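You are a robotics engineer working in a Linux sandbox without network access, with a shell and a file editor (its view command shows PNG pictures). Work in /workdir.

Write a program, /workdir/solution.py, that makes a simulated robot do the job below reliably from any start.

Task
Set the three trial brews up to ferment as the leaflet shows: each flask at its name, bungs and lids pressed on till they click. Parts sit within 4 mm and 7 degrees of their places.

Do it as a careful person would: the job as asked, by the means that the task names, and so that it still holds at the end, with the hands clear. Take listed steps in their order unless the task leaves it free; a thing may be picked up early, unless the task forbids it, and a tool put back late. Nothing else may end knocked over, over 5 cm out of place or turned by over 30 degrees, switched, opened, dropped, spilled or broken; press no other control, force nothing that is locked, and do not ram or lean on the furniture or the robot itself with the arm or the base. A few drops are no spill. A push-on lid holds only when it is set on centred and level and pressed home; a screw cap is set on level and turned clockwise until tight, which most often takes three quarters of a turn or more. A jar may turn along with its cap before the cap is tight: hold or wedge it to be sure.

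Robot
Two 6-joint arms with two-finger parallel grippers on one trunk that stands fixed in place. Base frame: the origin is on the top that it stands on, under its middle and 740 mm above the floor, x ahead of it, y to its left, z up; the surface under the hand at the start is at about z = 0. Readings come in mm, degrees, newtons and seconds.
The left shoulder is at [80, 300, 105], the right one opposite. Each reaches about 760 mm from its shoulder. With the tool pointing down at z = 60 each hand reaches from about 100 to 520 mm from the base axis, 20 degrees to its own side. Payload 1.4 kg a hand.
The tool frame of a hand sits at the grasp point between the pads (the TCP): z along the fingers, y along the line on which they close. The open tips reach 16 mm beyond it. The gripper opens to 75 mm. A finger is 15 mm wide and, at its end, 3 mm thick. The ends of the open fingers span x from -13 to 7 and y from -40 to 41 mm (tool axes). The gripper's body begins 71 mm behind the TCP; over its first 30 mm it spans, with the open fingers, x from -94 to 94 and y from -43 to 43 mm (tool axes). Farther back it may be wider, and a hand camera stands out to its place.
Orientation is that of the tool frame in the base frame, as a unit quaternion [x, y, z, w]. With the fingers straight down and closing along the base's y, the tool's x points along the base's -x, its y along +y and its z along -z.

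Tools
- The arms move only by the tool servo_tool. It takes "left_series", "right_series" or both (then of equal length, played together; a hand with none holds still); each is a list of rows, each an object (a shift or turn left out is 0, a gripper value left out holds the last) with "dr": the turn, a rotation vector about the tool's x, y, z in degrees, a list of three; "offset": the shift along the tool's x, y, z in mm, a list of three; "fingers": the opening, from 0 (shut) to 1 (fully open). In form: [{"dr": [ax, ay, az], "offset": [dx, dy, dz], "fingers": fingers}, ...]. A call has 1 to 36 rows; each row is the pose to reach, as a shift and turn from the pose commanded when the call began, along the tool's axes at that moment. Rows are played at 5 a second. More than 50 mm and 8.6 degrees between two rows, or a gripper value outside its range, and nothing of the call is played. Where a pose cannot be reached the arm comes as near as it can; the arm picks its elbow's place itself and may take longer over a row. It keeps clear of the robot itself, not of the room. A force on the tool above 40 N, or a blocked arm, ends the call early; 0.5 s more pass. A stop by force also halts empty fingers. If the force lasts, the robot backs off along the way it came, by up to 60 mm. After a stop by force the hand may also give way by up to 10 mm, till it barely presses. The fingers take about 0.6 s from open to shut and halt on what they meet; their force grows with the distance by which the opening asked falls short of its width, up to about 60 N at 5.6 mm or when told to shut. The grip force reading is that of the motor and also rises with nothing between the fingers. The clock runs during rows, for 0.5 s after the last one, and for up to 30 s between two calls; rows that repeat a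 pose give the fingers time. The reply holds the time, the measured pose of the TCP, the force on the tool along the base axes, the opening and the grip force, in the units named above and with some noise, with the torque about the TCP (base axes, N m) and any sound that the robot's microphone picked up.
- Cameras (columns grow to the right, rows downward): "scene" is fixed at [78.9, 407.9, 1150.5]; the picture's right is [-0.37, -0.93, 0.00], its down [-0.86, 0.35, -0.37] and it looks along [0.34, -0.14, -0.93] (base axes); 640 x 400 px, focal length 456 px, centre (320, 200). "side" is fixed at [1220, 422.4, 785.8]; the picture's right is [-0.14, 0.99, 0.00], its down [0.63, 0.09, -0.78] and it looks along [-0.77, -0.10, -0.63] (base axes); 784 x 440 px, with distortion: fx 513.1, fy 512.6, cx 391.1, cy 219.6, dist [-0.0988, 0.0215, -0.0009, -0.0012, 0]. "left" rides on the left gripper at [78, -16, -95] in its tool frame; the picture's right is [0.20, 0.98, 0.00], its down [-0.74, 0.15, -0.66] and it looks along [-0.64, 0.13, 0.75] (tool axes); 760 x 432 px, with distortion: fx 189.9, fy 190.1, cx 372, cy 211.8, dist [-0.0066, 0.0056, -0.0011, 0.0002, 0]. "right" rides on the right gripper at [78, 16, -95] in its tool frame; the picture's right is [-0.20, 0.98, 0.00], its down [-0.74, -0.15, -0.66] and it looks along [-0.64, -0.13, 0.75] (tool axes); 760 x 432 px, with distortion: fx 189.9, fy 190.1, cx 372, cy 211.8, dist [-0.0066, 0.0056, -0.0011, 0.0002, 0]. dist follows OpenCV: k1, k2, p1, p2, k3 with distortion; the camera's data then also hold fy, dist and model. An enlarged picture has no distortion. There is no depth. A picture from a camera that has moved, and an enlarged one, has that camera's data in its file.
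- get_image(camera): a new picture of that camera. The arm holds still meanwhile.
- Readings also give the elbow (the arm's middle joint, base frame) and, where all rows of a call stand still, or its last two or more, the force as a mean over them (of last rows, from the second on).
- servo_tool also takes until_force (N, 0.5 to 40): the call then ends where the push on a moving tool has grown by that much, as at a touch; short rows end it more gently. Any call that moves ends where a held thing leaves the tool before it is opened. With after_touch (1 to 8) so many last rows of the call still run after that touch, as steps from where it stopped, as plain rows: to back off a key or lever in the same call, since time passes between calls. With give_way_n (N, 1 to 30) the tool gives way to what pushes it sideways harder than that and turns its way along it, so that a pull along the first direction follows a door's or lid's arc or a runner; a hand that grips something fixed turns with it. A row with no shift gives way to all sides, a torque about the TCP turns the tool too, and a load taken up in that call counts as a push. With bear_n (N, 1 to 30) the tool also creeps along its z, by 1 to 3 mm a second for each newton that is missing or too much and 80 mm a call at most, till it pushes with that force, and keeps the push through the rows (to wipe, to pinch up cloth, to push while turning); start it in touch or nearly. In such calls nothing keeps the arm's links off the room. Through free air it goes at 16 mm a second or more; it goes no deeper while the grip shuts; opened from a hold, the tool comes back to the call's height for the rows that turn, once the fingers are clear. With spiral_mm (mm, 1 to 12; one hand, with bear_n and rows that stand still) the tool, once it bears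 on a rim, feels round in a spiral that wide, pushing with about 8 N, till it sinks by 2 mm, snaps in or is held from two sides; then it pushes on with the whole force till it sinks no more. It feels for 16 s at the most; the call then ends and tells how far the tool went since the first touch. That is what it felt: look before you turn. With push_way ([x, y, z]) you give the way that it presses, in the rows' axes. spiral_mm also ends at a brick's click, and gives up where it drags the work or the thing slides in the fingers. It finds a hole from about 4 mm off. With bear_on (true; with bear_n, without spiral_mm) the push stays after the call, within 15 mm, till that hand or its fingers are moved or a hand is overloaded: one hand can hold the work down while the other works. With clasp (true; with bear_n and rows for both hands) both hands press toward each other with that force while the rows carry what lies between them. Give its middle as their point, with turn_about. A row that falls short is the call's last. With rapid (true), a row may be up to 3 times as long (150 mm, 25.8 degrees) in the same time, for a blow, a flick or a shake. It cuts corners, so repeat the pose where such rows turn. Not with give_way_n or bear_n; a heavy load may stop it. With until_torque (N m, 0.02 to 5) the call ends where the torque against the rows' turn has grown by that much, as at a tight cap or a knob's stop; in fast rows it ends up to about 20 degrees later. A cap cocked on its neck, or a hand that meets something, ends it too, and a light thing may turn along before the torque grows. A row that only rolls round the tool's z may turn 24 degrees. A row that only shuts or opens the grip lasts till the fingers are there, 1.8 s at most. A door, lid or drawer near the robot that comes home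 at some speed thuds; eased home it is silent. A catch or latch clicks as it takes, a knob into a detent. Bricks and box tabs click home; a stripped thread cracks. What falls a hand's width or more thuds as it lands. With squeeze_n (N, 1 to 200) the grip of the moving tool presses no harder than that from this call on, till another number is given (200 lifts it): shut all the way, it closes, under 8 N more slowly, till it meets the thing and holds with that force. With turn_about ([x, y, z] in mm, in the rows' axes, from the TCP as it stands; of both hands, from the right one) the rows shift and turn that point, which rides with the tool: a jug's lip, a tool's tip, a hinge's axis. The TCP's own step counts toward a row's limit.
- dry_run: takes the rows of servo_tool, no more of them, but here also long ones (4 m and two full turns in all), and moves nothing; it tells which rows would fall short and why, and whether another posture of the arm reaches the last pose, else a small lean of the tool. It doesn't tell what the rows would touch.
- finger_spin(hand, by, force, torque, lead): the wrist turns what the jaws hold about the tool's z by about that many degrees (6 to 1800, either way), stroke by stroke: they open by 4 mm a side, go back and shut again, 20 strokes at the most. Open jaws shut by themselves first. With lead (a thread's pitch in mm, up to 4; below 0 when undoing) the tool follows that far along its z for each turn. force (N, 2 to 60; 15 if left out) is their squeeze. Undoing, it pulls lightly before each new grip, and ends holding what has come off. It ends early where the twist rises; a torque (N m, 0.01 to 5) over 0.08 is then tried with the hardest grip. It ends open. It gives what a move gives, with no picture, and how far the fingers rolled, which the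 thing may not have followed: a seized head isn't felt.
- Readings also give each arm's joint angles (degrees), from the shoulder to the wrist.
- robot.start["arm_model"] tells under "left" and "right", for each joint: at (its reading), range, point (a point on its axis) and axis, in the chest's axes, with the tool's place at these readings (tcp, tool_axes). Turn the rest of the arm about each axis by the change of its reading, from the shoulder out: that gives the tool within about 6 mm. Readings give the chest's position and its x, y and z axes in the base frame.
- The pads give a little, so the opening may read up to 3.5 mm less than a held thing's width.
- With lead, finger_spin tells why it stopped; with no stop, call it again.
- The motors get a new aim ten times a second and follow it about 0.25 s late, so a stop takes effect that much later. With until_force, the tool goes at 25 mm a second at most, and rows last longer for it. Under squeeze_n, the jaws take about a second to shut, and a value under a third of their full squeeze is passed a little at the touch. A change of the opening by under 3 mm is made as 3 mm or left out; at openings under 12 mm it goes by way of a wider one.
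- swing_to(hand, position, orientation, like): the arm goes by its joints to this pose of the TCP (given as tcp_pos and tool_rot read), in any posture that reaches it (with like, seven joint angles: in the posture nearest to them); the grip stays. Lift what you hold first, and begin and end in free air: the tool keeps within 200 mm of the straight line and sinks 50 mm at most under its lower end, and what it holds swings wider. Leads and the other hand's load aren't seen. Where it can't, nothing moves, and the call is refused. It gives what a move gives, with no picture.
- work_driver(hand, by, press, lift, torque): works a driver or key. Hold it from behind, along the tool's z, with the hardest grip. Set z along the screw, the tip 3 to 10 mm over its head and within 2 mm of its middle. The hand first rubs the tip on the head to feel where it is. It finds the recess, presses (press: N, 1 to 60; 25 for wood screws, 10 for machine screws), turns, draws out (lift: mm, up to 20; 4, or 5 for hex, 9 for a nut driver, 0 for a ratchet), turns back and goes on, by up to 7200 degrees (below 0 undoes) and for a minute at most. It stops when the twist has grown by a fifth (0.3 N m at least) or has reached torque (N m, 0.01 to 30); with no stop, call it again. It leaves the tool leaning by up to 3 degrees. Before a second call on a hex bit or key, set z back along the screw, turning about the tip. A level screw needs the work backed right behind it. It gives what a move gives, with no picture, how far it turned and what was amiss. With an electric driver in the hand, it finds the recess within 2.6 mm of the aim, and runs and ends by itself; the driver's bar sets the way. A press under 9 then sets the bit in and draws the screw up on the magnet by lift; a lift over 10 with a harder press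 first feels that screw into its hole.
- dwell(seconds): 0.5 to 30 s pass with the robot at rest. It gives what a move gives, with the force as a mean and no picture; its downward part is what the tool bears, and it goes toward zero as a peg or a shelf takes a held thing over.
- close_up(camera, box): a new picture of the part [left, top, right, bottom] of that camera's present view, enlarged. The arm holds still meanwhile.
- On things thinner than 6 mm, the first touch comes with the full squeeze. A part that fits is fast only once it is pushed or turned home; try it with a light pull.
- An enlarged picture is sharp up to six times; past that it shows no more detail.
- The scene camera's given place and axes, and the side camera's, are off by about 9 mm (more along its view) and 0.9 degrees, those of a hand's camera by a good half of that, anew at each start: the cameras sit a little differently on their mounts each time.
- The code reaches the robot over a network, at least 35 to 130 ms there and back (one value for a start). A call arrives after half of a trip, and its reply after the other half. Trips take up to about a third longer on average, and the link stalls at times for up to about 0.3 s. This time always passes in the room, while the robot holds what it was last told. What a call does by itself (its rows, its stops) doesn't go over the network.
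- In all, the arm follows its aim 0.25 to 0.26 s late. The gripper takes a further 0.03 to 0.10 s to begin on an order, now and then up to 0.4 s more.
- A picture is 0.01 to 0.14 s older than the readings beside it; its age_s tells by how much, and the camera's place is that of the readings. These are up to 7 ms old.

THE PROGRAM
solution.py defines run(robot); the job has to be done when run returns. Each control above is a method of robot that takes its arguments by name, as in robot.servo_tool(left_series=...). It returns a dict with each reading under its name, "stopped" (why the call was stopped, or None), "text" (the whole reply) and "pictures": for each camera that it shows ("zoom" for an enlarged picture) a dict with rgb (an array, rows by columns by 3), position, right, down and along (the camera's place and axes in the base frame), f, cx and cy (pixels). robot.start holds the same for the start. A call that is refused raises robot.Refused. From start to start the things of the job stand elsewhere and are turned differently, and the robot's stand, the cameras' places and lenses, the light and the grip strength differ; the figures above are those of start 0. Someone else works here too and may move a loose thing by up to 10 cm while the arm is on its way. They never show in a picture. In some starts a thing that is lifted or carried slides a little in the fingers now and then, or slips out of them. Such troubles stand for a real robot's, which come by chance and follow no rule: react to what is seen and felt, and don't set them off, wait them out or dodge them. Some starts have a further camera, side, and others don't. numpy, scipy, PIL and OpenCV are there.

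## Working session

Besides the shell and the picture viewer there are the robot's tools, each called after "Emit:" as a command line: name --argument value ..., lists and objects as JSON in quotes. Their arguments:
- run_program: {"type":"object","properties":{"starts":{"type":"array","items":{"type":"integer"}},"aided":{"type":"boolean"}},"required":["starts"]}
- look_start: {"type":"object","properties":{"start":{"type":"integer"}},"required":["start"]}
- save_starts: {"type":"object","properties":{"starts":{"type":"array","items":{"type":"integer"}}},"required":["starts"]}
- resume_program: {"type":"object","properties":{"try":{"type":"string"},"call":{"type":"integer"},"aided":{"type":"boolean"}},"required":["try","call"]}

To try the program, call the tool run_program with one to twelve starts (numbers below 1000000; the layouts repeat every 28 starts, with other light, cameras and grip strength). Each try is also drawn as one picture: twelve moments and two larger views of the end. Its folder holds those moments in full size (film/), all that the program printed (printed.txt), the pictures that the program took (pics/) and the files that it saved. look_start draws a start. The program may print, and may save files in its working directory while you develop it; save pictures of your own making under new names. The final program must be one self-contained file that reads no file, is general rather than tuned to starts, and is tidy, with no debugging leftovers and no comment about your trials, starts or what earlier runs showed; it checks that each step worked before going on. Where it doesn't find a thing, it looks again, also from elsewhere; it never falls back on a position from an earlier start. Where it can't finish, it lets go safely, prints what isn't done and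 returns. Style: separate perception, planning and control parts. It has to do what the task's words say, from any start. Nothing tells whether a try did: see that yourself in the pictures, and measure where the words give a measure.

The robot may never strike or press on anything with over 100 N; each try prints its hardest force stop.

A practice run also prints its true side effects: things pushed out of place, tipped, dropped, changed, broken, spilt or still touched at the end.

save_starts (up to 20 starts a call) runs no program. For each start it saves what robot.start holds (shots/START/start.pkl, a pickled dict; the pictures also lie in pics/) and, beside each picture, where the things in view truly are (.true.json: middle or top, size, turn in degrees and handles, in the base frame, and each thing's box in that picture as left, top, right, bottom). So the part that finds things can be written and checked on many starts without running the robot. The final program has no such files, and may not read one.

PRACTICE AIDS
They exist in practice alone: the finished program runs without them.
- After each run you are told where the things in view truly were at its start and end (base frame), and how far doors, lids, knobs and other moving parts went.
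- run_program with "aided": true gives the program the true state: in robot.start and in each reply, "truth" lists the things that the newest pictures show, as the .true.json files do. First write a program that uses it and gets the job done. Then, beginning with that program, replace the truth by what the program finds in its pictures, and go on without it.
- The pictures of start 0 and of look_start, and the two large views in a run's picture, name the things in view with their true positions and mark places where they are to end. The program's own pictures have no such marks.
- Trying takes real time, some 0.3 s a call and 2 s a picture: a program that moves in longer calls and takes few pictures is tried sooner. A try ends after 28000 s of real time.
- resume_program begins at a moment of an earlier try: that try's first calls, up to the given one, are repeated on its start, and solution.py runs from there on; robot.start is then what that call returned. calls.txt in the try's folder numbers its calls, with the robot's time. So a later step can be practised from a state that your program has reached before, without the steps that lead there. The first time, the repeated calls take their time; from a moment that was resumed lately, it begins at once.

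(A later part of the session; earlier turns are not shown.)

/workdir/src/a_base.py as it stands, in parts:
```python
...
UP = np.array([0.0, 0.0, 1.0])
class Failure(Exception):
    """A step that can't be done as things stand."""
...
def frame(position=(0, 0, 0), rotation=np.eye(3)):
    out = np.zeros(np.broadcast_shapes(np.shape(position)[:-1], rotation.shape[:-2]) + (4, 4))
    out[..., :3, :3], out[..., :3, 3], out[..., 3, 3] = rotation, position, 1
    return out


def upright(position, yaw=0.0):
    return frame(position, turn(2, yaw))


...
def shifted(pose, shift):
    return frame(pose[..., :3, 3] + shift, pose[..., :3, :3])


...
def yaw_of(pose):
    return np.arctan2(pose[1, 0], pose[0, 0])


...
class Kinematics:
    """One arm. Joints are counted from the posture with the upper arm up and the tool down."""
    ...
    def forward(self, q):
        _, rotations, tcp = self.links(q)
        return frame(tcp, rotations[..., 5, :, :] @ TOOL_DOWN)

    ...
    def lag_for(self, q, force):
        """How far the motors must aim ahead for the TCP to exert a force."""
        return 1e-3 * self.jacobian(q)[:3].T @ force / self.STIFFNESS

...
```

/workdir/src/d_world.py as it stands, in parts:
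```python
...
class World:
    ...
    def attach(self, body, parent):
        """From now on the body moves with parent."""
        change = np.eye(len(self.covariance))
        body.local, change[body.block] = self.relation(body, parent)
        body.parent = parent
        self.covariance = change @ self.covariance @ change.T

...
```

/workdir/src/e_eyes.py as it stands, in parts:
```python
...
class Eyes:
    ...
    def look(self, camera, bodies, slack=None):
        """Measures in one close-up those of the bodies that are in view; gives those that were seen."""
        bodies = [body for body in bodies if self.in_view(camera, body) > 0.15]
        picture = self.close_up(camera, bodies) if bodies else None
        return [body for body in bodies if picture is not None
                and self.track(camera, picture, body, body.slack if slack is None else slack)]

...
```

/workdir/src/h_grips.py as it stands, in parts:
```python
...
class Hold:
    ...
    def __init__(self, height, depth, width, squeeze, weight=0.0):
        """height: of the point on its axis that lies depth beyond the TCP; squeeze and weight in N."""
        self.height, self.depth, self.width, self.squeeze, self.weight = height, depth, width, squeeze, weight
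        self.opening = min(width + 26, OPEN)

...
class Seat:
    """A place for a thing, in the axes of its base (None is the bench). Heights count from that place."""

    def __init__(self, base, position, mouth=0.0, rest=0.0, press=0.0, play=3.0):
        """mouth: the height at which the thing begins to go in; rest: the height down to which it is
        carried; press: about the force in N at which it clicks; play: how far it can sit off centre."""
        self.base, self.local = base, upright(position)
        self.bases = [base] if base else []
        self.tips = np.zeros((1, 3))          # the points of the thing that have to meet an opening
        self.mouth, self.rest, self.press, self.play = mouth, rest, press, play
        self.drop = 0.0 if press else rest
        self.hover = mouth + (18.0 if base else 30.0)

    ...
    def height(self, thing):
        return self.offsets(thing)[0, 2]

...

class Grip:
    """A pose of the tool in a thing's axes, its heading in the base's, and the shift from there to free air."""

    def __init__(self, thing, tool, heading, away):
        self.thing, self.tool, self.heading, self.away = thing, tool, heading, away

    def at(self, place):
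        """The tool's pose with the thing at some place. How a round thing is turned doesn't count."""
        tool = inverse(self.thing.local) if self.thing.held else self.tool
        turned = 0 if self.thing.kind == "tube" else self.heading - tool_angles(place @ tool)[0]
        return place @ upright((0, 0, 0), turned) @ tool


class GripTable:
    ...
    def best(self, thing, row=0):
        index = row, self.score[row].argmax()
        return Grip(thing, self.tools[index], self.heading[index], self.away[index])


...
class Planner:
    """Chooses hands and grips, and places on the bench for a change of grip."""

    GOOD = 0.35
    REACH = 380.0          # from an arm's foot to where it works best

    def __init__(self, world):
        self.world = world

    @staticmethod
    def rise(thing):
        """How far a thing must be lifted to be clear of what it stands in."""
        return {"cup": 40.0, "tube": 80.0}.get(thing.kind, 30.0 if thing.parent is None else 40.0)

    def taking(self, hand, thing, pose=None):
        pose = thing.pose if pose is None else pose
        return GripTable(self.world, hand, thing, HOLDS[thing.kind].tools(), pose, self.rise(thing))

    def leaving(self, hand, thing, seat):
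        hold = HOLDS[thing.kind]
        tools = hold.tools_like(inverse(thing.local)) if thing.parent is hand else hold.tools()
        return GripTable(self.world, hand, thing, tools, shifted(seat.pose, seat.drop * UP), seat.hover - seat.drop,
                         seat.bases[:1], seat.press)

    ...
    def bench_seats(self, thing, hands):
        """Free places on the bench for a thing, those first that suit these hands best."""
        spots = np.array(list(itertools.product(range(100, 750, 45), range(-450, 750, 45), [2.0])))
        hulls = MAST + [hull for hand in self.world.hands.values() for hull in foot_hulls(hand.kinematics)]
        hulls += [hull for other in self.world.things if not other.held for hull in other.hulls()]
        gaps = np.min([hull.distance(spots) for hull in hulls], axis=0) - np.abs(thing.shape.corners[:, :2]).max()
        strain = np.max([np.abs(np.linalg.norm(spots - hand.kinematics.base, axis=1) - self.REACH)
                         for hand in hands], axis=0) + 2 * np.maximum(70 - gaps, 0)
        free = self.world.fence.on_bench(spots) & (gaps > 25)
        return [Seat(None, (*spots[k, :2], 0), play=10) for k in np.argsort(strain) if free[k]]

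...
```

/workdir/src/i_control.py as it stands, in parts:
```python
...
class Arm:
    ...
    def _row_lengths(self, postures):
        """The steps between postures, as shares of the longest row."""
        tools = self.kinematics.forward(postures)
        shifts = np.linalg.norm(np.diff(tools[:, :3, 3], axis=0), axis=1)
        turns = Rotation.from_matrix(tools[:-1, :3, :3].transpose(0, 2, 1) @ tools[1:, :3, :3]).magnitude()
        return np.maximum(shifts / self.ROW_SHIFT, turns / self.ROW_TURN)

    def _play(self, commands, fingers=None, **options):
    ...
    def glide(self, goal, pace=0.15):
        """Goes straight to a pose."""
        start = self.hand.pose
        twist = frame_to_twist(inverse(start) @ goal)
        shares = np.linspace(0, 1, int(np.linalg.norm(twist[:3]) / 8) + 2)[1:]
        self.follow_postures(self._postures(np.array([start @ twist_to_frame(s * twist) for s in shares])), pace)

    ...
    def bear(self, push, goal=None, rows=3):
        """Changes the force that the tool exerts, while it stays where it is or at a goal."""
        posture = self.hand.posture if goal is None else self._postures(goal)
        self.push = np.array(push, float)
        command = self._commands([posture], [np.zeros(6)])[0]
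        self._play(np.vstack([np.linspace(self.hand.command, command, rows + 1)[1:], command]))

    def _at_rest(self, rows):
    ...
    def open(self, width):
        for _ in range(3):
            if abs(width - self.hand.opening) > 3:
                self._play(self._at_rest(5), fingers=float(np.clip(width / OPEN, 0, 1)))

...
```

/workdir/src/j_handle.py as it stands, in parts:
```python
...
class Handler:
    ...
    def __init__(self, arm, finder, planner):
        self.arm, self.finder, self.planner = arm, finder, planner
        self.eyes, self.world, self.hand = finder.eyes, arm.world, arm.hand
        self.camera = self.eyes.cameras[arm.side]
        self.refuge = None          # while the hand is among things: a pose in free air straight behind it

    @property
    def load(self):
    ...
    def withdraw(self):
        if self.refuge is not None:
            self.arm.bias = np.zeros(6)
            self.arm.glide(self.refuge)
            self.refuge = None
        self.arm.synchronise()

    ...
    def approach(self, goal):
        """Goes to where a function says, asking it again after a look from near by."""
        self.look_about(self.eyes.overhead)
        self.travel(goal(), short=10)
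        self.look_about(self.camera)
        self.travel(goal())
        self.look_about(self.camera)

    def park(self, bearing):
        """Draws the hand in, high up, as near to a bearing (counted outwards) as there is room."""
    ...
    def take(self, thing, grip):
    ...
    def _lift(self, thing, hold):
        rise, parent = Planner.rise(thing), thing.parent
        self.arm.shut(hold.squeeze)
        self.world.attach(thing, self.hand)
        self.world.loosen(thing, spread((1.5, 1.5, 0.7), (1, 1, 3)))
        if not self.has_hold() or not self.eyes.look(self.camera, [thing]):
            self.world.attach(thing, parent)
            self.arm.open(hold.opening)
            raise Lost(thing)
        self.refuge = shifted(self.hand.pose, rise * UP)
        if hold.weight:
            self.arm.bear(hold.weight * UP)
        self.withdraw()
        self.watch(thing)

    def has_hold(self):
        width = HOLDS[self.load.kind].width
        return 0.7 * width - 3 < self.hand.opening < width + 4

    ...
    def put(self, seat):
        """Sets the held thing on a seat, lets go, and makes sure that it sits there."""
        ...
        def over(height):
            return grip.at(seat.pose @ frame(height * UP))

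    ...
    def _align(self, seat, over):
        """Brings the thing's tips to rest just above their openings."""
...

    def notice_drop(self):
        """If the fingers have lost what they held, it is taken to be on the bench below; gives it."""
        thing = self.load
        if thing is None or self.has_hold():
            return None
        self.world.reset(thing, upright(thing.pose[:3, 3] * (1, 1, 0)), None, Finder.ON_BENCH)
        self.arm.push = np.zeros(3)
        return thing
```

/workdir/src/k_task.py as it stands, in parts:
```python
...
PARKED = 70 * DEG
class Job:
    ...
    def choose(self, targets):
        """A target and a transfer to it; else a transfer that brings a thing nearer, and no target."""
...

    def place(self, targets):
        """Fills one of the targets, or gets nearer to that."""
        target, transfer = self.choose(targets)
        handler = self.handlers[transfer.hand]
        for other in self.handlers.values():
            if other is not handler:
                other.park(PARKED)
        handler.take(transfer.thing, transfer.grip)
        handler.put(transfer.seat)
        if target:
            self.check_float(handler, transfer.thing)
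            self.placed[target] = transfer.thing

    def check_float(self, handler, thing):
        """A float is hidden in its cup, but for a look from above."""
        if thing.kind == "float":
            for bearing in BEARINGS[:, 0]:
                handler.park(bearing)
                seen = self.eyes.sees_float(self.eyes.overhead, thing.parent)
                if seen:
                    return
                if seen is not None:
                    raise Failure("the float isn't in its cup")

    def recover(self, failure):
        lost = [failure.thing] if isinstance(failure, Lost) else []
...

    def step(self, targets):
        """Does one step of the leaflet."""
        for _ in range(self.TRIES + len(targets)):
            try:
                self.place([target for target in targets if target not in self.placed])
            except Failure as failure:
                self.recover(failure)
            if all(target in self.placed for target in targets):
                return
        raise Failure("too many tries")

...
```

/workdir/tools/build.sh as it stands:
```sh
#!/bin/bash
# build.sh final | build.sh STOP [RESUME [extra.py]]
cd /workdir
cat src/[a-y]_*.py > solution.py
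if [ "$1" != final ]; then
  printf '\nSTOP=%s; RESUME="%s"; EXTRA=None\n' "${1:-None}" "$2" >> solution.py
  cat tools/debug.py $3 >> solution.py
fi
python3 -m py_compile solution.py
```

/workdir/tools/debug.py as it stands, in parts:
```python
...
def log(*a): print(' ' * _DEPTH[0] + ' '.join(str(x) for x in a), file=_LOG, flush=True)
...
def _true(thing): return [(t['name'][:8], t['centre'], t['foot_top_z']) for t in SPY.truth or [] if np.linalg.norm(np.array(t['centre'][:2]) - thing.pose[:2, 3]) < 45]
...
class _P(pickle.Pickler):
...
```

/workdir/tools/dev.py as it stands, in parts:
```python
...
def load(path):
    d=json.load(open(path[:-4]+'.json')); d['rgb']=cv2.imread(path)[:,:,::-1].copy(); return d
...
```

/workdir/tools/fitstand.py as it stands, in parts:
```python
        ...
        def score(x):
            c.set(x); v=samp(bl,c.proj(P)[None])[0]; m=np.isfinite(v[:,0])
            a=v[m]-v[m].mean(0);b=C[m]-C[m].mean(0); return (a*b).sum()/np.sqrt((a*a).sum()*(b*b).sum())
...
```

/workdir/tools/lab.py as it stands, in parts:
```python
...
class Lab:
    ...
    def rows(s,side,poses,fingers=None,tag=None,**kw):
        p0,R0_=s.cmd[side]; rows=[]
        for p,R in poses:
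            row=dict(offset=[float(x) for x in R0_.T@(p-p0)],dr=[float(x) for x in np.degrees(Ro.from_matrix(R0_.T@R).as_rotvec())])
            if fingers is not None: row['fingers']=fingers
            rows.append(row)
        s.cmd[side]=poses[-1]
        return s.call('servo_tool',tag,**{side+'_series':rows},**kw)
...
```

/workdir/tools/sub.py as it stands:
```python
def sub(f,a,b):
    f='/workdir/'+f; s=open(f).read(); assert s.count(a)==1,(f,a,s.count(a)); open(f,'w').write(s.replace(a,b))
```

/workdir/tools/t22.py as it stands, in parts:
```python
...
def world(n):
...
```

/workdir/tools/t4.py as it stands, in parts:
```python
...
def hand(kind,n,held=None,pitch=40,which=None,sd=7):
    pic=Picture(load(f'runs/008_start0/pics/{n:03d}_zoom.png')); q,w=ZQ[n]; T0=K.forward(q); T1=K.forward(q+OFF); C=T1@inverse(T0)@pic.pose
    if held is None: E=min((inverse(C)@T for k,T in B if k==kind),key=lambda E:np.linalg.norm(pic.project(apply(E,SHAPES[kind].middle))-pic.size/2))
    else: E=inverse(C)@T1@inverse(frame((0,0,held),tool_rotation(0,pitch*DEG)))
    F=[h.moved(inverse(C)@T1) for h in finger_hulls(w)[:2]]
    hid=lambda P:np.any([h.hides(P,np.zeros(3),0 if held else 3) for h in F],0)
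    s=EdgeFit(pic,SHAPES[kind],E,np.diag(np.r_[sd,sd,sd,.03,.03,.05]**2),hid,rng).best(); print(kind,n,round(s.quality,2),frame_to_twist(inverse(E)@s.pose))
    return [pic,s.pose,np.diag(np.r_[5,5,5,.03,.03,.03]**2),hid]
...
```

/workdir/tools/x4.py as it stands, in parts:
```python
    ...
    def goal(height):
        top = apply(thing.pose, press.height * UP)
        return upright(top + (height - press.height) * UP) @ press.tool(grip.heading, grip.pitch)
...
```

```bash
cd /workdir && cat runs/027_start0/log.txt | cut -c1-170 | grep -v " fit "
```

```text
fingers left True
fingers right True
[16 t13] survey
 missing []
 [34 t13] park L 1.22
 [35 t23] park R -0.52
 [37] round left gi 
 [38] round right tu ci gi wa cu cu 
 [38 t25] park L -0.52
 [39 t31] park R 0.52
 [41] round left st ho tu ci gi wa cu cu 
 [42] round right st tu ci gi wa cu cu 
 [42 t33] park L 0.44
 [43 t37] park R 0.00
 [44] round left st pl ci gi wa 
 [45] round right st tu ci gi wa cu cu 
== checkpoint 45 placed 0 real 48 wait 40
[45 t37] place water:wa ginger:gi plum:pl cider:ci
 chose ('water', 'water') 1.18 [622.  203.9]
 [45 t37] park R 1.22
 [45 t37] take L water h-6/p35
  [46] round scene st ho tu pl ci gi 
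  [48] round left pl ci gi wa 
  [50] round left pl ci gi wa 
  [51] left water 80/81 at [621.4 202.1  -0.2] tilt 0.1
  [52] glide miss [-0.5 -1.1 -1.4] z 119.6
  [53] come_in miss [ 0.4 -0.5 -1.1] z 106.7
  [54] left water 70/71 at [621.4 202.3  -0.2] tilt 0.1
  [55] shut 50.8 34.4
  [56] left water 65/65 at [57.1  0.  86.1] tilt 0.4 w 50.8
  [57] bear 2.0 [619.5 201.4 103.6] F [1.5, 0.6, 0.2]
  [58] glide miss [-1.   0.4 -5.3] z 128.4
  [59] left water 66/66 at [57.2 -0.  86.1] tilt 0.8 w 50.8
 [59 t58] put L on stand
  leaving 0.99 h-41/p34
  [60] round scene st ho tu pl ci gi 
  [62] round left st ho tu pl cu cu bu 
  [64] round left st ho tu pl cu bu bu bu fl 
  [65] scene stand 83/82 off [[0.7, -5.8, 34.3]] tilt [-0.1  1. ] w 50.8
  [66] side stand 81/80, water 75/80 off [[0.7, -5.6, 34.1]] tilt [-0.3  1. ] w 50.8
  [67] left stand 73/73, water 64/64 off [[0.6, -5.8, 34.1]] tilt [-0.2  1. ] w 50.8
  [68] come_in miss [-1.8  2.3 -2.9] z 138.8
  [69] left stand 72/72, water 65/65 off [[-0.3, -4.2, 27.3]] tilt [-0.   1.1] w 50.8
  [70] come_in miss [-0.8  0.4 -0.2] z 136.1
  [71] left stand 73/72, water 64/64 off [[-0.3, -0.6, 24.7]] tilt [-0.1  0.1] w 50.8
  [71 t71] _lower L on stand 
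   [72] glide miss [-0.8  0.3  1.1] z 129.2
   [73] left stand 72/72, water 63/63 off [[-0.2, -0.1, 17.7]] tilt [-0.1 -0. ] w 50.8
   [74] glide miss [-0.7  0.5 -0.8] z 119.1
   [75] left stand 74/74, water 65/65 off [[-0.2, -0.8, 7.3]] tilt [-0.   0.3] w 50.8
   [76] glide miss [-0.3  0.5 -0.1] z 111.5
   [77] left stand 74/75, water 64/64 off [[-0.4, -0.1, 0.0]] tilt [-0. -0.] w 50.8
   [78] bear -2.0 [318.3  95.3 111.1] F [0.1, 0.8, 0.8]
  [78 t80] _let_go L on stand h-41/p34
   [79] bear 0.0 [319.   96.3 111.3] F [-0.3, 0.7, -1.5]
   [81] glide miss [ 0.5  0.3 -2.1] z 147.1
  [82] left stand 73/73, water 78/78 off [[-0.4, 0.3, 0.0]] tilt [-0.1 -0.1]
  true [('catch ja', [328.0, 103.0, 66.0], [8.0, 123.0])]
== checkpoint 82 placed 1 real 102 wait 88
[82 t86] place ginger:gi plum:pl cider:ci
 chose ('ginger', 'ginger') 0.95 [652.  571.6]
 [82 t86] park R 1.22
 [82 t86] take L ginger h10/p60
  [84] round scene st ho tu pl ci gi 
  [86] round left pl ci 
  [88] round left gi 
  [89] left ginger 52/51 at [651.7 571.9  -0.2] tilt 0.0
  [90] glide miss [ 0.9 -0.5 -1.4] z 149.4
  [91] come_in miss [-0.3 -0.2 -1. ] z 141.8
  [92] left ginger 46/45 at [651.7 571.8  -0.2] tilt 0.0
  [93] shut 37.1 47.7
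  [94] left ginger 47/47 at [121.9  -1.4  67.3] tilt 0.1 w 37.1
  !! 95 ['stopped in row 4 (left hand): the arm was blocked; the commanded pose is now the measured one']
  FAIL bear stopped in row 4 (left hand): the arm was blocked; the commanded pose is now the measured one
[95 t107] recover stopped in row 4 (left hand): the arm was blocked; the commanded pose is now the measured one
 [96] glide miss [-0.1 -2.  -2.4] z 167.5
[97 t110] place ginger:gi plum:pl cider:ci
 leaving 0.85 h-27/p61
Traceback (most recent call last):
  File "solution.py", line 2571, in run
    else: _run(SPY)
  File "solution.py", line 2456, in run
    Job(robot).work()
  File "solution.py", line 2450, in work
    self.step(targets)
  File "solution.py", line 2437, in step
    self.place([target for target in targets if target not in self.placed])
  File "solution.py", line 2402, in place
    target, transfer = self.choose(targets)
  File "solution.py", line 2390, in choose
    transfer = self.planner.direct(self.spare(target[0]), self.seat(*target))
  File "solution.py", line 1897, in direct
    transfers += [Transfer(hand, thing, seat, self.taking(hand, thing), leaving) for thing in things]
  File "solution.py", line 1862, in __init__
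    worse, better = np.sort([taking.score.max(1), leaving.score.max(1)], axis=0)
ValueError: setting an array element with a sequence. The requested array has an inhomogeneous shape after 1 dimensions. The detected shape was (2,) + inhomogeneous part.
```

```bash
cd /workdir && cat > /tmp/a.py <<'E'
exec(open('/workdir/tools/dev.py').read())
k=Kinematics('left'); rows=[]
for f in sorted(glob.glob('runs/*/moves.pkl')):
    for m in pickle.load(open(f,'rb')):
        if m['side']!='left': continue
        c0,c1,r0,r1=[k.forward(q) for q in (m['cmds'][0],m['cmds'][-1],m['before'],m['read'])]
        d=lambda a,b:(np.linalg.norm(a[:3,3]-b[:3,3]),np.degrees(Rotation.from_matrix(a[:3,:3].T@b[:3,:3]).magnitude()))
        rows.append((f[5:8],m['n'],m['by'],m['held'],m['push'][2],*d(c0,r0),*d(c1,r1),*d(c0,c1),*d(r0,r1)))
rows.sort(key=lambda r:-(r[7]-r[5]))
print('run n by held push | lag0 | lag1 | cmd move | real move')
for r in rows[:12]: print(*r[:4],np.round(r[4:],1))
rows.sort(key=lambda r:-r[7])
for r in rows[:8]: print(*r[:4],np.round(r[4:],1))
m=pickle.load(open('runs/027_start0/moves.pkl','rb'))[-2]; q=m['read']; T=k.forward(q); T1=k.forward(q+k.lag_for(q,5.6*UP)); print(m['by'],T1[:3,3]-T[:3,3],np.degrees(k.lag_for(q,5.6*UP)))
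E
python3 /tmp/a.py; grep -B3 -A1 blocked runs/02[0-5]*/log.txt | cut -c1-200 | head; sed -n 93,98p runs/027_start0/calls.txt | cut -c1-200
```

```text
run n by held push | lag0 | lag1 | cmd move | real move
027 96 follow_postures ginger [ 5.6  0.   0.  55.2  9.1 84.3  9.  29.8  0.2]
026 291 bear tube [-8.  23.2  5.  69.  13.4 49.8  7.7  4.7  0.8]
013 85 bear ginger [ 4.5  5.1  0.8 50.1  7.9 57.8  9.   3.1  0.5]
013 118 bear plum [ 4.5  8.4  1.1 51.   7.9 63.4  9.5  5.2  0.8]
023 223 bear bung [-12.   28.5   6.7  55.6  12.9  29.4   6.8   2.4   0.6]
021 232 bear None [-14.   36.6   8.4  63.3  14.7  29.3   6.8   2.5   0.5]
021 235 bear None [-20.   63.1  14.7  88.7  21.   28.1   6.9   3.1   0.6]
016 217 bear bung [-30.  104.7  25.1 128.   29.7  24.9   3.3   2.    1.3]
013 154 bear cider [ 4.5  7.6  0.9 30.8  5.6 38.5  6.2  3.2  0.3]
026 289 bear tube [-4.   1.4  0.8 23.8  5.  36.6  8.  13.1  2.6]
023 226 bear bung [-17.   55.5  13.   76.7  17.9  23.3   5.5   2.3   0.6]
021 237 bear None [-29.  106.2  25.6 125.7  30.4  20.6   4.4   1.5   0.4]
021 244 bear None [-39.  151.   38.  162.   41.4  11.4   3.4   1.3   0.5]
021 241 bear None [-36.  140.2  34.9 151.4  38.   12.5   3.3   1.1   0.2]
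020 216 bear bung [-33.  129.2  31.  141.4  34.   13.4   3.3   1.9   0.3]
021 240 bear None [-33.  125.4  30.4 140.2  34.9  15.5   4.7   2.    0.2]
016 218 bear bung [-33.  128.   29.7 139.3  33.2  12.9   3.3   1.    0.2]
020 215 bear bung [-30.  116.7  27.7 129.2  31.   14.2   3.3   2.    0.2]
015 219 bear None [-30.  116.2  27.8 128.3  31.1  13.    3.3   1.1   0.1]
016 217 bear bung [-30.  104.7  25.1 128.   29.7  24.9   3.3   2.    1.3]
shut [11.51  4.67 65.34] [ 0.   -2.57 -1.78 -6.19 -0.52 -0.09]
runs/021_start0/log.txt-[] ['stopped', 'text', 'truth', 'pictures']
runs/021_start0/log.txt-[245] left bung True 75/75 local [  1.4   3.4 140.9] tilt 7.7
runs/021_start0/log.txt-[('ginger b', [394.0, 162.0, 85.0], [8.0, 163.0]), ('bored bu', [395.0, 161.0, 165.0], [147.0, 183.0])]
runs/021_start0/log.txt:!! 247 ['stopped in row 4 (left hand): the arm was blocked (hand on something outside); the commanded pose is now the measured one']
runs/021_start0/log.txt:FAIL bear stopped in row 4 (left hand): the arm was blocked (hand on something outside); the commanded pose is now the measured one
runs/021_start0/log.txt-Traceback (most recent call last):
--
runs/021_start0/log.txt-    r = _play(self, commands, *a, **k)
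runs/021_start0/log.txt-  File "solution.py", line 1890, in _play
runs/021_start0/log.txt-    raise Stopped(reply["stopped"])
93 104.9 s servo_tool
94 105.0 s close_up
95 107.0 s servo_tool
96 109.6 s servo_tool
97 110.4 s swing_to
```

```bash
cd /workdir && cat > /tmp/e.py <<'E'
exec(open('tools/sub.py').read())
f='src/i_control.py'
sub(f,'''        """Changes the force that the tool exerts, while it stays where it is or at a goal."""
''','''        """Changes the force that the tool exerts, while it stays where it is or at a goal.

        The force grows over several calls, lest the robot take the arm for blocked.
        """
''')
sub(f,'''        self._play(np.vstack([np.linspace(self.hand.command, command, rows + 1)[1:], command]))
''','''        lead_before, lead = self._row_lengths(np.array([self.hand.command, self.hand.read, command]))
        for aim in np.linspace(self.hand.command, command, max(int((lead - lead_before) / 0.95), 0) + 2)[1:]:
            self._play(np.vstack([np.linspace(self.hand.command, aim, rows + 1)[1:], aim]))
''')
f='src/h_grips.py'
sub(f,'''    def __init__(self, base, position, mouth=0.0, rest=0.0, press=0.0, play=3.0):''','''    def __init__(self, base, position, yaw=0.0, mouth=0.0, rest=0.0, press=0.0, play=3.0):''')
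sub(f,'base, upright(position)','base, upright(position, yaw)')
sub(f,'''    @staticmethod
    def rise(thing):
        """How far a thing must be lifted to be clear of what it stands in."""
        return {"cup": 40.0, "tube": 80.0}.get(thing.kind, 30.0 if thing.parent is None else 40.0)

''','')
sub(f,'pose, self.rise(thing))','pose, present_seat(thing).hover)')
sub(f,'''class Grip:''','''def present_seat(thing):
    """Where a thing stands now: on the bench, or as deep in something as its kind goes."""
    if thing.parent is None:
        return Seat(None, thing.local[:3, 3], play=10)
    return Seat(thing.parent, thing.local[:3, 3], yaw_of(thing.local), mouth=65 if thing.kind == "tube" else 22)


class Grip:''')
sub(f,'''        """Free places on the bench for a thing, those first that suit these hands best."""
''','''        """Free places on the bench for a thing, those first that suit these hands best."""
        if thing.kind in ("cup", "tube"):
            return []
''')
f='src/j_handle.py'
sub(f,'''        self.refuge = None          # while the hand is among things: a pose in free air straight behind it
''','''        self.refuge = None          # while the hand is among things: a pose in free air straight behind it
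        self.origin = None          # the seat that the held thing came from
''')
sub(f,'''        rise, parent = Planner.rise(thing), thing.parent
''','''        self.origin = present_seat(thing)
''')
sub(f,'self.world.attach(thing, parent)','self.world.attach(thing, self.origin.base)')
sub(f,'shifted(self.hand.pose, rise * UP)','shifted(self.hand.pose, self.origin.hover * UP)')
sub(f,'''    def notice_drop(self):''','''    def put_aside(self):
        """Sets the held thing back where it came from, or else on the bench."""
        for seat in [self.origin] + self.planner.bench_seats(self.load, [self.hand])[:20]:
            if self.planner.leaving(self.hand, self.load, seat).score.max() >= 0:
                return self.put(seat)
        raise Failure(f"there is no place to set the {self.load.kind} down")

    def notice_drop(self):''')
f='src/k_task.py'
s=open(f).read()
a=s.index('    def place(self, targets):'); b=s.index('    def check_float(')
s=s[:a]+'''    def place(self, targets):
        """Fills one of the targets, or gets nearer to that."""
        target, transfer = self.choose(targets)
        handler = self.handlers[transfer.hand]
        for other in self.handlers.values():
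            if other is not handler:
                other.park(PARKED)
        self.insist(handler, lambda: handler.load or handler.take(transfer.thing, transfer.grip))
        self.insist(handler, lambda: handler.put(transfer.seat))
        if target:
            self.check_float(handler, transfer.thing)
            self.placed[target] = transfer.thing

    def insist(self, handler, action):
        """Does something, and again after a failure as long as the hand keeps its hold."""
        for _ in range(2):
            try:
                return action()
            except Failure as failure:
                if handler.load is None or not handler.has_hold():
                    raise
                self.recover(failure)
        return action()

'''+s[b:]
open(f,'w').write(s)
sub(f,'''            try:
                self.place([target for target in targets if target not in self.placed])''','''            try:
                self.empty_hands()
                self.place([target for target in targets if target not in self.placed])''')
sub(f,'''    def step(self, targets):''','''    def empty_hands(self):
        for handler in self.handlers.values():
            if handler.load is not None:
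                handler.put_aside()

    def step(self, targets):''')
E
python3 /tmp/e.py; tools/build.sh None /workdir/runs/027_start0/ck_82.pkl
```

```text
(no output)
```

Emit:
resume_program --try "runs/027_start0" --call 82 --aided true

```text
start 0: the program ran to its end; ended at 388 s after 203 calls; force stops 1, the hardest at 40 N; side effects: tb bung is still touched; tb flask is still touched; picture: runs/028_start0/film.png
truly, at the start (base frame, mm): flask stand middle [441.0, 209.0, 12.0], turned -139.0 degrees; cider flask middle [576.0, 471.0, 78.0], turned -145.0 degrees; plum wine flask middle [725.0, 341.0, 78.0], turned -140.0 degrees; ginger beer flask middle [659.0, 579.0, 78.0], turned -106.0 degrees; catch jar middle [628.0, 212.0, 58.0], turned -134.0 degrees; airlock cup middle [347.0, -98.0, 52.0], turned -99.0 degrees; airlock float middle [253.0, 36.0, 15.0], turned -136.0 degrees; airlock cup middle [335.0, -167.0, 52.0], turned -99.0 degrees; airlock float middle [94.0, 69.0, 15.0], turned -147.0 degrees; blow-off tube middle [370.0, -247.0, 88.0], turned 173.0 degrees; bored bung middle [391.0, -5.0, 14.0], turned -153.0 degrees; bored bung middle [277.0, -21.0, 14.0], turned -101.0 degrees; bored bung middle [168.0, -124.0, 14.0], turned -133.0 degrees; airlock lid middle [141.0, -39.0, 6.0], turned -133.0 degrees; airlock lid middle [128.0, -183.0, 6.0], turned -140.0 degrees; airlock holder middle [335.0, -172.0, 35.0], turned -99.0 degrees
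truly, at the end (base frame, mm): flask stand middle [441.0, 209.0, 12.0], turned -139.0 degrees; cider flask middle [554.0, 300.0, 86.0], turned -167.0 degrees; plum wine flask middle [474.0, 230.0, 86.0], turned -168.0 degrees; ginger beer flask middle [393.0, 163.0, 86.0], turned -153.0 degrees; catch jar middle [328.0, 104.0, 66.0], turned -170.0 degrees; airlock cup middle [347.0, -98.0, 52.0], turned -99.0 degrees; airlock float middle [253.0, 36.0, 15.0], turned -136.0 degrees; airlock cup middle [335.0, -167.0, 52.0], turned -99.0 degrees; airlock float middle [94.0, 69.0, 15.0], turned -147.0 degrees; blow-off tube middle [370.0, -247.0, 88.0], turned 173.0 degrees; bored bung middle [391.0, -5.0, 14.0], turned -153.0 degrees; bored bung middle [393.0, 163.0, 161.0], turned -63.0 degrees; bored bung middle [168.0, -124.0, 14.0], turned -133.0 degrees; airlock lid middle [141.0, -39.0, 6.0], turned -133.0 degrees; airlock lid middle [128.0, -183.0, 6.0], turned -140.0 degrees; airlock holder middle [335.0, -172.0, 35.0], turned -99.0 degrees
<run_path>.Failure: too many tries
placed 4 calls 285 sim 322 real 494 wait 328 ['140 bear: stopped in row 4 (left hand): the arm was blocked; the commanded pose ', '260 bear: stopped in row 4 (left hand): the force on the tool passed its limit a', "277 come_in: the arm can't reach there", "277 put: the bung can't be set down as it is held", '278 put: there is no free way for the arm', '279 put: there is no free way for the arm', '280 put: there is no free way for the arm', '281 put: there is no free way for the arm']
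```

```bash
cd /workdir && cat runs/028_start0/log.txt | cut -c1-150 | grep -v " fit " | sed -n '/^\[1[23][0-9] t.*place/,/_let_go/p' | head -32; echo ......;  cat runs/028_start0/log.txt | cut -c1-250 | grep -v " fit " | sed -n '/place bung/,/can.t be set/p'
```

```text
[125 t147] place plum:pl cider:ci
 chose ('plum', 'plum') 0.93 [718.1 336.5]
 [125 t147] park R 1.22
 [125 t147] take L plum h1/p60
  [126] round scene st ho tu pl ci 
  [128] round left pl ci 
  [130] round left pl 
  [131] left plum 46/46 at [718.2 336.    0. ] tilt 0.1
  [132] glide miss [ 0.6  0.5 -1.3] z 149.7
  [133] come_in miss [-0.3  0.7 -2.2] z 140.8
  [134] left plum 52/52 at [718.3 336.    0. ] tilt 0.2
  [135] come_in miss [ 0.  -0.2  0.6] z 143.6
  [136] left plum 55/54 at [718.3 336.   -0. ] tilt 0.2
  [137] shut 36.7 47.2
  [138] left plum 53/52 at [120.9  -0.2  71.4] tilt 0.3 w 36.7
  !! 140 ['stopped in row 4 (left hand): the arm was blocked; the commanded pose is now the measured one']
  FAIL bear stopped in row 4 (left hand): the arm was blocked; the commanded pose is now the measured one
 [140 t168] recover stopped in row 4 (left hand): the arm was blocked; the commanded pose is now the measured one
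  [141] glide miss [-0.8 -1.7 -4.9] z 165.8
 [142 t172] put L on stand
  leaving 0.8 h-26/p60
  [143] round scene st ho tu ci gi 
  [145] round left 
  [147] round left gi 
  [148] scene stand 84/84 off [[2.0, -4.6, 31.2]] tilt [-0.9  0.8] w 36.7
  [149] side stand 83/83, plum 67/68 off [[2.1, -5.5, 31.1]] tilt [-1.1  1.2] w 36.7
  [150] left plum 43/43 off [[1.3, -5.6, 31.0]] tilt [-0.9  1.3] w 36.7
  [151] scene stand 84/84 at [433.8 202.8   0.4] tilt 0.1
  [152] come_in miss [-1.4  1.  -2.7] z 176.2
  [153] left plum 43/44 off [[1.5, -2.9, 27.3]] tilt [-0.6  0.6] w 36.7
  [154] scene stand 84/84 at [433.7 202.8   0.4] tilt 0.1
  [155] come_in miss [ 0.1  3.6 -1.3] z 172.3
......
[216 t252] place bung:gi bung:pl bung:ci
 chose ('bung', 'ginger') 1.18 [270.  -28.1]
 [216 t252] park R 1.22
 [216 t252] take L bung h-60/p35
  [217] round scene st ho tu gi 
  [219] round left ho tu wa cu li bu bu bu fl 
  [221] round left ho tu wa cu li bu bu bu fl 
  [222] left bung 81/81 at [270.5 -25.9   0.1] tilt 0.0
  [223] glide miss [-2.   3.1 -3.1] z 45.6
  [224] come_in miss [-0.6  1.1 -0.4] z 35.1
  [225] left bung 76/75 at [270.4 -25.8   0.2] tilt 0.0
  [226] shut 29.2 33.9
  [227] left bung 75/75 at [16.2 -0.5 30.1] tilt 0.7 w 29.2
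  [228] glide miss [-1.7  0.5 -3.1] z 61.6
  [229] left bung 79/79 at [16.3 -0.5 30. ] tilt 0.9 w 29.2
 [229 t273] put L on ginger
  leaving 0.99 h-26/p35
  [230] round scene st tu pl ci gi 
  strayed scene [('float', array([87., 64.]))]
  [231] scene float NO 0/0 off [[250.3, 190.6, -148.7]] tilt [ 0.3 -0.1]
  again scene float False [86.5 64.3]
  [234] round left tu pl ci gi wa cu cu bu 
  [236] round left tu pl ci gi wa cu cu 
  [237] scene ginger 80/80 off [[0.5, -0.1, 38.2]] tilt [ 0.  -0.1] w 29.2
  [238] side ginger 65/65, bung 76/76 off [[0.6, -0.1, 38.2]] tilt [-0.1 -0.1] w 29.2
  [239] left ginger 63/63, bung 67/68 off [[0.5, -0.2, 38.2]] tilt [-0.1 -0.1] w 29.2
  [240] come_in miss [-1.7  1.1 -1.9] z 209.6
  [241] left ginger 62/62, bung 70/71 off [[1.7, -0.6, 28.4]] tilt [-0.5 -0.1] w 29.2
  [242] come_in miss [-0.6 -0.4 -1.4] z 203.7
  [243] left ginger 62/62, bung 71/71 off [[-0.2, 0.3, 22.4]] tilt [-0.4  0.1] w 36.7
  [243 t287] _lower L on ginger 
   [244] glide miss [-1.1  0.4  1.2] z 194.7
   [245] left ginger 61/61, bung 66/66 off [[1.0, -0.2, 13.4]] tilt [-0.1  0.1] w 36.7
  [245 t289] _press L on ginger 
   [247] bear -12.0 [383.1 157.6 190.4] F [-1.2, 0.1, 8.0]
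   [248] left ginger 60/60, bung 66/66 off [[0.6, -1.3, 9.2]] tilt [-0.6  0.1] w 36.7
   [250] bear -19.6 [382.  157.6 186.8] F [1.4, -1.1, 18.6]
   [251] left ginger 36/59, bung 64/64 off [[0.3, -1.8, 6.4]] tilt [-0.9  0.1] w 36.7
   [252] bear -25.2 [382.2 157.  182.8] F [2.0, -1.1, 24.3]
   [253] left ginger 36/59, bung 66/66 off [[-1.1, -1.5, 4.9]] tilt [-0.7  0.5] w 36.7
   [254] bear -29.1 [382.5 157.7 183.7] F [0.6, -1.8, 28.7]
   [255] left ginger 60/60, bung 68/68 off [[-0.6, -1.6, 5.1]] tilt [0.3 0.4] w 36.7
   [256] bear -32.2 [381.5 155.8 183.9] F [1.5, -0.8, 28.2]
   [257] left ginger 60/60, bung 67/68 off [[-0.2, -0.8, 4.8]] tilt [0.3 0.5] w 36.7
   [258] bear -35.0 [382.1 157.1 182.6] F [-1.3, -0.2, 30.8]
   [259] left ginger 58/58, bung 67/68 off [[-0.2, -1.4, 3.8]] tilt [0.1 0.4] w 36.6
   !! 260 ['heard: snap', 'stopped in row 4 (left hand): the force on the tool passed its limit at 40 N (the readings are from after the stop); the commanded pose is now the measured one']
   FAIL bear stopped in row 4 (left hand): the force on the tool passed its limit at 40 N (the readings are from after the stop); the commanded pose is now the measured one
  true [('ginger b', [396.0, 161.0, 86.0], [8.0, 163.0]), ('bored bu', [396.0, 161.0, 161.0], [147.0, 176.0])]
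 [260 t304] recover stopped in row 4 (left hand): the force on the tool passed its limit at 40 N (the readings are from after the stop); the commanded pose is now the measured one
  [261] glide miss [ -0.   -3.2 -41.7] z 177.8
 [262 t308] put L on ginger
  leaving 0.99 h-27/p35
  [263] round scene st ho tu pl ci 
  [264] round left tu pl ci wa cu cu 
  [266] round left pl ci gi 
  [267] scene ginger 62/88 off [[4.2, 1.6, 1.5]] tilt [-6.4 -0.8] w 36.6
  [268] side ginger 59/60, bung 52/67 off [[1.8, 1.2, -1.5]] tilt [-0.4  0. ] w 36.6
  [269] left ginger 54/54, bung 58/66 off [[0.4, -0.2, 0.8]] tilt [-0.2 -0.3] w 36.6
  [270] come_in miss [  0.1   1.1 -30.9] z 181.6
  [271] left ginger 53/53, bung 50/55 off [[1.4, -0.4, 0.4]] tilt [-0.2 -0.4] w 36.6
  [272] come_in miss [ -1.7   1.2 -29.2] z 182.5
  [273] left ginger 47/47, bung 59/61 off [[0.8, -0.3, 0.7]] tilt [0.4 0.4] w 36.6
  [274] come_in miss [  1.7   0.2 -28.8] z 183.5
  [275] left ginger 52/52, bung 62/65 off [[0.5, -0.3, 1.1]] tilt [-0.   0.2] w 36.4
  [276] come_in miss [  1.5  -0.4 -30.5] z 181.7
  [277] left ginger 58/58, bung 50/58 off [[-0.1, -0.3, 0.0]] tilt [-0.5  0.9] w 36.4
  FAIL come_in the arm can't reach there
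  true [('ginger b', [394.0, 161.0, 86.0], [8.0, 163.0]), ('bored bu', [393.0, 161.0, 161.0], [147.0, 176.0])]
 [277 t322] recover the arm can't reach there
 [277 t322] put L on ginger
  leaving -1.0 h-15/p7
  true [('ginger b', [394.0, 161.0, 86.0], [8.0, 163.0]), ('bored bu', [393.0, 161.0, 161.0], [147.0, 176.0])]
  FAIL put the bung can't be set down as it is held
```

```bash
cd /workdir && grep -E "bear|off " runs/023_start0/log.txt | cut -c1-170; echo; grep -E "bear|off " runs/022_start0/log.txt | cut -c1-150 | tail -24
```

```text
   off [ 1.2  0.4 15.2] tilt [-0.1  0.1] F [2.1, -2.0, 2.6] w 36.7 ([394.0, 161.0, 176.0], [162.0, 190.0]) []
   off [ 1.   1.6 13.2] tilt [ 0.  -0.1] F [-0.1, 0.3, 2.6] w 36.7 ([394.0, 161.0, 174.0], [160.0, 188.0]) []
   off [-2.2  1.  12.9] tilt [ 1.1 -0.1] F [-1.1, 0.3, 0.7] w 36.7 ([397.0, 160.0, 174.0], [160.0, 188.0]) []
   off [-1.9  1.  12.4] tilt [ 1.2 -0. ] F [-0.7, -0.1, 3.6] w 36.7 ([397.0, 161.0, 174.0], [159.0, 188.0]) []
   off [-2.1  0.9 12.3] tilt [ 1.5 -0.1] F [0.5, -1.2, 5.2] w 36.7 ([397.0, 160.0, 173.0], [159.0, 188.0]) []
   off [-2.3  1.  12. ] tilt [ 1.9 -0.1] F [0.1, -0.7, 5.2] w 36.7 ([398.0, 160.0, 173.0], [158.0, 188.0]) []
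[220] bear [-0. -0. -6.] [384.8 161.5 192.2] F [-1.8, -0.1, 3.1]
   off [-1.7  0.8 11.9] tilt [ 0.5 -0.2] F [-1.8, -0.1, 3.1] w 36.7 ([397.0, 161.0, 173.0], [159.0, 187.0]) []
[223] bear [ -0.  -0. -12.] [384.1 158.9 192.2] F [1.0, 0.9, 8.6]
   off [-1.5  0.8 11.8] tilt [ 0.4 -0.3] F [1.0, 0.9, 8.6] w 36.7 ([397.0, 161.0, 173.0], [159.0, 187.0]) []
[226] bear [ -0.  -0. -17.] [383.7 159.6 191.9] F [-1.0, 0.9, 14.6]
   off [-1.   0.5 11.3] tilt [ 0.2 -0.4] F [-1.0, 0.9, 14.6] w 36.7 ([397.0, 161.0, 172.0], [158.0, 186.0]) []
[229] bear [ -0.  -0. -21.] [383.  159.4 189.1] F [0.1, 0.1, 18.0]
   off [-1.3  1.1 10.3] tilt [ 0.  -0.4] F [0.1, 0.1, 18.0] w 36.7 ([397.0, 161.0, 171.0], [157.0, 186.0]) []
[232] bear [ -0.  -0. -25.] [382.4 161.  179.9] F [1.5, -2.3, 20.0]
   off [-1.   0.7  1.2] tilt [ 5.2 -1.5] F [1.5, -2.3, 20.0] w 36.7 ([396.0, 161.0, 163.0], [146.0, 179.0]) []
[235] bear [ -0.  -0. -29.] [383.9 158.8 178.6] F [-2.0, 1.0, 24.2]
   off [-0.8  1.   0.1] tilt [ 1.2 -1.1] F [-2.0, 1.0, 24.2] w 36.6 ([396.0, 161.0, 162.0], [147.0, 177.0]) ['heard: snap']
[238] bear [ -0.  -0. -33.] [384.5 158.4 179.9] F [-2.4, 0.8, 28.6]
   off [-0.4  1.2  0.5] tilt [ 0.7 -0.8] F [-2.4, 0.8, 28.6] w 36.6 ([396.0, 161.0, 162.0], [147.0, 176.0]) []
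[241] bear [0 0 0] [385.6 161.8 181.4] F [-1.0, 0.2, 1.1]
   off [0.1 1.5 1.5] tilt [ 1.  -0.1] F [-1.0, 0.2, 1.1] w 36.6 ([397.0, 161.0, 162.0], [147.0, 177.0]) []
```

```bash
cd /workdir && cat > /tmp/e.py <<'E'
exec(open('tools/sub.py').read())
f='src/j_handle.py'
sub(f,'''        if hold.weight:
            self.arm.bear(hold.weight * UP)
        self.withdraw()''','''        self.arm.push = hold.weight * UP
        self.withdraw()''')
E
python3 /tmp/e.py
cat > tools/xc.py <<'E'
def said(): return [l for l in SPY.last['text'].split('\n') if 'heard' in l or 'stopped' in l]
def save(job):
    with open(f'ck_{SPY.n}.pkl', 'wb') as f: _P(f).dump(job)
    log('== saved', SPY.n, f'real {time.time() - _T0:.0f} wait {SPY.wait:.0f}')
def bring(job, target):
    target, transfer = job.choose([target]); H = job.handlers[transfer.hand]; seat = transfer.seat; thing = transfer.thing
    H.take(thing, transfer.grip); grip = H.planner.leaving(H.hand, thing, seat).best(thing)
    job.tmp = H, thing, seat, grip, target; over = overs(job); _SEAT[0] = seat
    H.approach(lambda: over(seat.hover + 4)); H._align(seat, over); H.refuge = over(seat.hover + 4); save(job)
def overs(job):
    H, thing, seat, grip, target = job.tmp; _SEAT[0] = seat
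    return lambda height: grip.at(seat.pose @ frame(height * UP))
def show(job):
    H, thing, seat, grip, target = job.tmp; F = SPY.last[H.hand.side + '_force']; w = said()
    H.eyes.look(H.camera, [*seat.bases, thing]); log('      ', [t[1:] for t in _true(thing) if t[1][2] > 50], 'F', F, w); return w
E
cat > tools/x10.py <<'E'
def EXTRA(job):
    bring(job, ('bung', 'ginger'))
    H, thing, seat, grip, target = job.tmp; over = overs(job); arm = H.arm
    for h in (18, 14, 11, 8, 5):
        arm.glide(over(h), 0.08); show(job)
    arm.bias = np.zeros(6)
    for force in (4, 8, 11, 14, 17, 20, 23, 26, 29, 32):
        arm.bear(-force * UP, over(max(seat.height(thing), 0)))
        if show(job): break
E
tools/build.sh None /workdir/runs/028_start0/ck_216.pkl "tools/xc.py tools/x10.py"; grep -n "checkpoint" runs/028_start0/log.txt; wc -l runs/028_start0/calls.txt
```

```text
46:== checkpoint 125 placed 2 real 128 wait 59
98:== checkpoint 172 placed 3 real 185 wait 111
147:== checkpoint 216 placed 4 real 240 wait 160
285 runs/028_start0/calls.txt
```

Emit:
resume_program --try "runs/028_start0" --call 216 --aided true

```text
start 0: the program ran to its end; ended at 318 s after 59 calls; force stops 0; side effects: tb bung is still touched; picture: runs/029_start0/film.png
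truly, at the start (base frame, mm): flask stand middle [441.0, 209.0, 12.0], turned -139.0 degrees; cider flask middle [576.0, 471.0, 78.0], turned -145.0 degrees; plum wine flask middle [725.0, 341.0, 78.0], turned -140.0 degrees; ginger beer flask middle [659.0, 579.0, 78.0], turned -106.0 degrees; catch jar middle [628.0, 212.0, 58.0], turned -134.0 degrees; airlock cup middle [347.0, -98.0, 52.0], turned -99.0 degrees; airlock float middle [253.0, 36.0, 15.0], turned -136.0 degrees; airlock cup middle [335.0, -167.0, 52.0], turned -99.0 degrees; airlock float middle [94.0, 69.0, 15.0], turned -147.0 degrees; blow-off tube middle [370.0, -247.0, 88.0], turned 173.0 degrees; bored bung middle [391.0, -5.0, 14.0], turned -153.0 degrees; bored bung middle [277.0, -21.0, 14.0], turned -101.0 degrees; bored bung middle [168.0, -124.0, 14.0], turned -133.0 degrees; airlock lid middle [141.0, -39.0, 6.0], turned -133.0 degrees; airlock lid middle [128.0, -183.0, 6.0], turned -140.0 degrees; airlock holder middle [335.0, -172.0, 35.0], turned -99.0 degrees
truly, at the end (base frame, mm): flask stand middle [441.0, 209.0, 12.0], turned -139.0 degrees; cider flask middle [554.0, 300.0, 86.0], turned -167.0 degrees; plum wine flask middle [474.0, 230.0, 86.0], turned -168.0 degrees; ginger beer flask middle [395.0, 162.0, 86.0], turned -149.0 degrees; catch jar middle [328.0, 103.0, 66.0], turned -170.0 degrees; airlock cup middle [347.0, -98.0, 52.0], turned -99.0 degrees; airlock float middle [253.0, 36.0, 15.0], turned -136.0 degrees; airlock cup middle [335.0, -167.0, 52.0], turned -99.0 degrees; airlock float middle [94.0, 69.0, 15.0], turned -147.0 degrees; blow-off tube middle [370.0, -247.0, 88.0], turned 173.0 degrees; bored bung middle [391.0, -5.0, 14.0], turned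 -153.0 degrees; bored bung middle [395.0, 162.0, 161.0], turned -59.0 degrees; bored bung middle [168.0, -124.0, 14.0], turned -133.0 degrees; airlock lid middle [141.0, -39.0, 6.0], turned -133.0 degrees; airlock lid middle [128.0, -183.0, 6.0], turned -140.0 degrees; airlock holder middle [335.0, -172.0, 35.0], turned -99.0 degrees
placed 0 calls 275 sim 318 real 195 wait 73 []
```

```bash
cd /workdir && cat $(ls -d runs/* | tail -1)/log.txt | cut -c1-170 | sed -n '/== saved/,$p'
```

```text
== saved 249 real 160 wait 41
[250] glide miss [-0.3  0.7 -0.8] z 200.8
[251] left ginger 63/63, bung 69/68 off [[0.3, -0.8, 17.5]] tilt [-0.1  0.2] w 36.6
       [([394.0, 162.0, 86.0], [8.0, 163.0]), ([394.0, 162.0, 179.0], [164.0, 193.0])] F [2.9, -1.5, 1.5] []
[252] glide miss [ 0.3  0.1 -0.3] z 197.2
[253] left ginger 62/62, bung 68/68 off [[-0.7, -0.2, 13.8]] tilt [0.1 0. ] w 36.6
       [([394.0, 162.0, 86.0], [8.0, 163.0]), ([395.0, 161.0, 175.0], [161.0, 189.0])] F [2.3, -0.8, 1.6] []
[254] glide miss [ 0.8 -0.1  2.3] z 196.8
[255] left ginger 62/62, bung 69/69 off [[-1.6, -0.1, 13.3]] tilt [ 0.5 -0.1] w 36.6
       [([394.0, 162.0, 86.0], [8.0, 163.0]), ([396.0, 161.0, 174.0], [160.0, 189.0])] F [2.3, -0.4, 0.8] []
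[256] glide miss [ 0.2 -0.4  4.9] z 196.5
[257] left ginger 64/64, bung 68/68 off [[-1.5, 0.3, 13.2]] tilt [ 1.1 -0.2] w 36.6
       [([394.0, 162.0, 86.0], [8.0, 163.0]), ([395.0, 161.0, 174.0], [160.0, 189.0])] F [0.5, 0.0, 4.5] []
[258] glide miss [-0.  -0.7  7.7] z 196.2
[259] left ginger 66/66, bung 67/68 off [[-1.5, 0.5, 12.9]] tilt [ 1.4 -0.1] w 36.6
       [([394.0, 162.0, 86.0], [8.0, 163.0]), ([395.0, 161.0, 174.0], [160.0, 189.0])] F [0.4, -0.2, 5.7] []
[260] bear -4.0 [385.8 155.9 196.5] F [-1.0, 0.6, 1.4]
[261] left ginger 63/63, bung 65/65 off [[-1.6, 0.4, 12.8]] tilt [ 0.6 -0.1] w 36.6
       [([394.0, 162.0, 86.0], [8.0, 163.0]), ([395.0, 161.0, 174.0], [160.0, 188.0])] F [-1.0, 0.6, 1.4] []
[262] bear -8.0 [386.4 156.3 196.2] F [-0.7, 0.1, 5.9]
[263] left ginger 63/63, bung 68/68 off [[-1.3, 0.3, 13.1]] tilt [ 0.5 -0.2] w 36.6
       [([394.0, 162.0, 86.0], [8.0, 163.0]), ([396.0, 161.0, 174.0], [160.0, 188.0])] F [-0.7, 0.1, 5.9] []
[264] bear -11.0 [387.7 157.  195.6] F [-0.1, 0.4, 8.4]
[265] left ginger 63/63, bung 68/68 off [[-1.5, -0.2, 11.9]] tilt [ 0.3 -0.3] w 36.6
       [([394.0, 162.0, 86.0], [8.0, 163.0]), ([396.0, 161.0, 173.0], [159.0, 187.0])] F [-0.1, 0.4, 8.4] []
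[266] bear -14.0 [385.4 156.  193.5] F [0.5, -0.6, 11.8]
[267] left ginger 62/63, bung 68/68 off [[-1.1, 0.6, 10.6]] tilt [ 0.  -0.2] w 36.6
       [([394.0, 162.0, 86.0], [8.0, 163.0]), ([396.0, 161.0, 172.0], [158.0, 186.0])] F [0.5, -0.6, 11.8] []
[268] bear -17.0 [385.8 157.6 193. ] F [1.6, -0.6, 15.0]
[269] left ginger 61/61, bung 66/66 off [[-0.6, 0.0, 9.7]] tilt [ 0.  -0.3] w 36.6
       [([394.0, 162.0, 86.0], [8.0, 163.0]), ([395.0, 161.0, 170.0], [156.0, 184.0])] F [1.6, -0.6, 15.0] []
[270] bear -20.0 [385.1 158.  190.2] F [0.4, -0.6, 18.3]
[271] left ginger 60/60, bung 67/67 off [[-0.5, -0.6, 7.9]] tilt [ 0.  -0.5] w 36.6
       [([394.0, 162.0, 86.0], [8.0, 163.0]), ([395.0, 162.0, 169.0], [155.0, 183.0])] F [0.4, -0.6, 18.3] []
[272] bear -23.0 [385.8 155.2 186.8] F [0.1, -0.6, 20.1]
[273] left ginger 58/59, bung 67/67 off [[-1.7, -0.3, 5.5]] tilt [-0.5 -0.6] w 36.6
       [([394.0, 162.0, 86.0], [8.0, 163.0]), ([395.0, 161.0, 168.0], [153.0, 182.0])] F [0.1, -0.6, 20.1] []
!! 274 ['heard: snap']
[274] bear -26.0 [386.2 156.1 180.9] F [0.3, -1.1, 22.2]
[275] left ginger 56/56, bung 70/71 off [[-0.5, -0.1, -0.7]] tilt [-0.8 -0.4] w 36.6
       [([395.0, 162.0, 86.0], [8.0, 163.0]), ([395.0, 162.0, 161.0], [147.0, 175.0])] F [0.3, -1.1, 22.2] ['heard: snap']
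```

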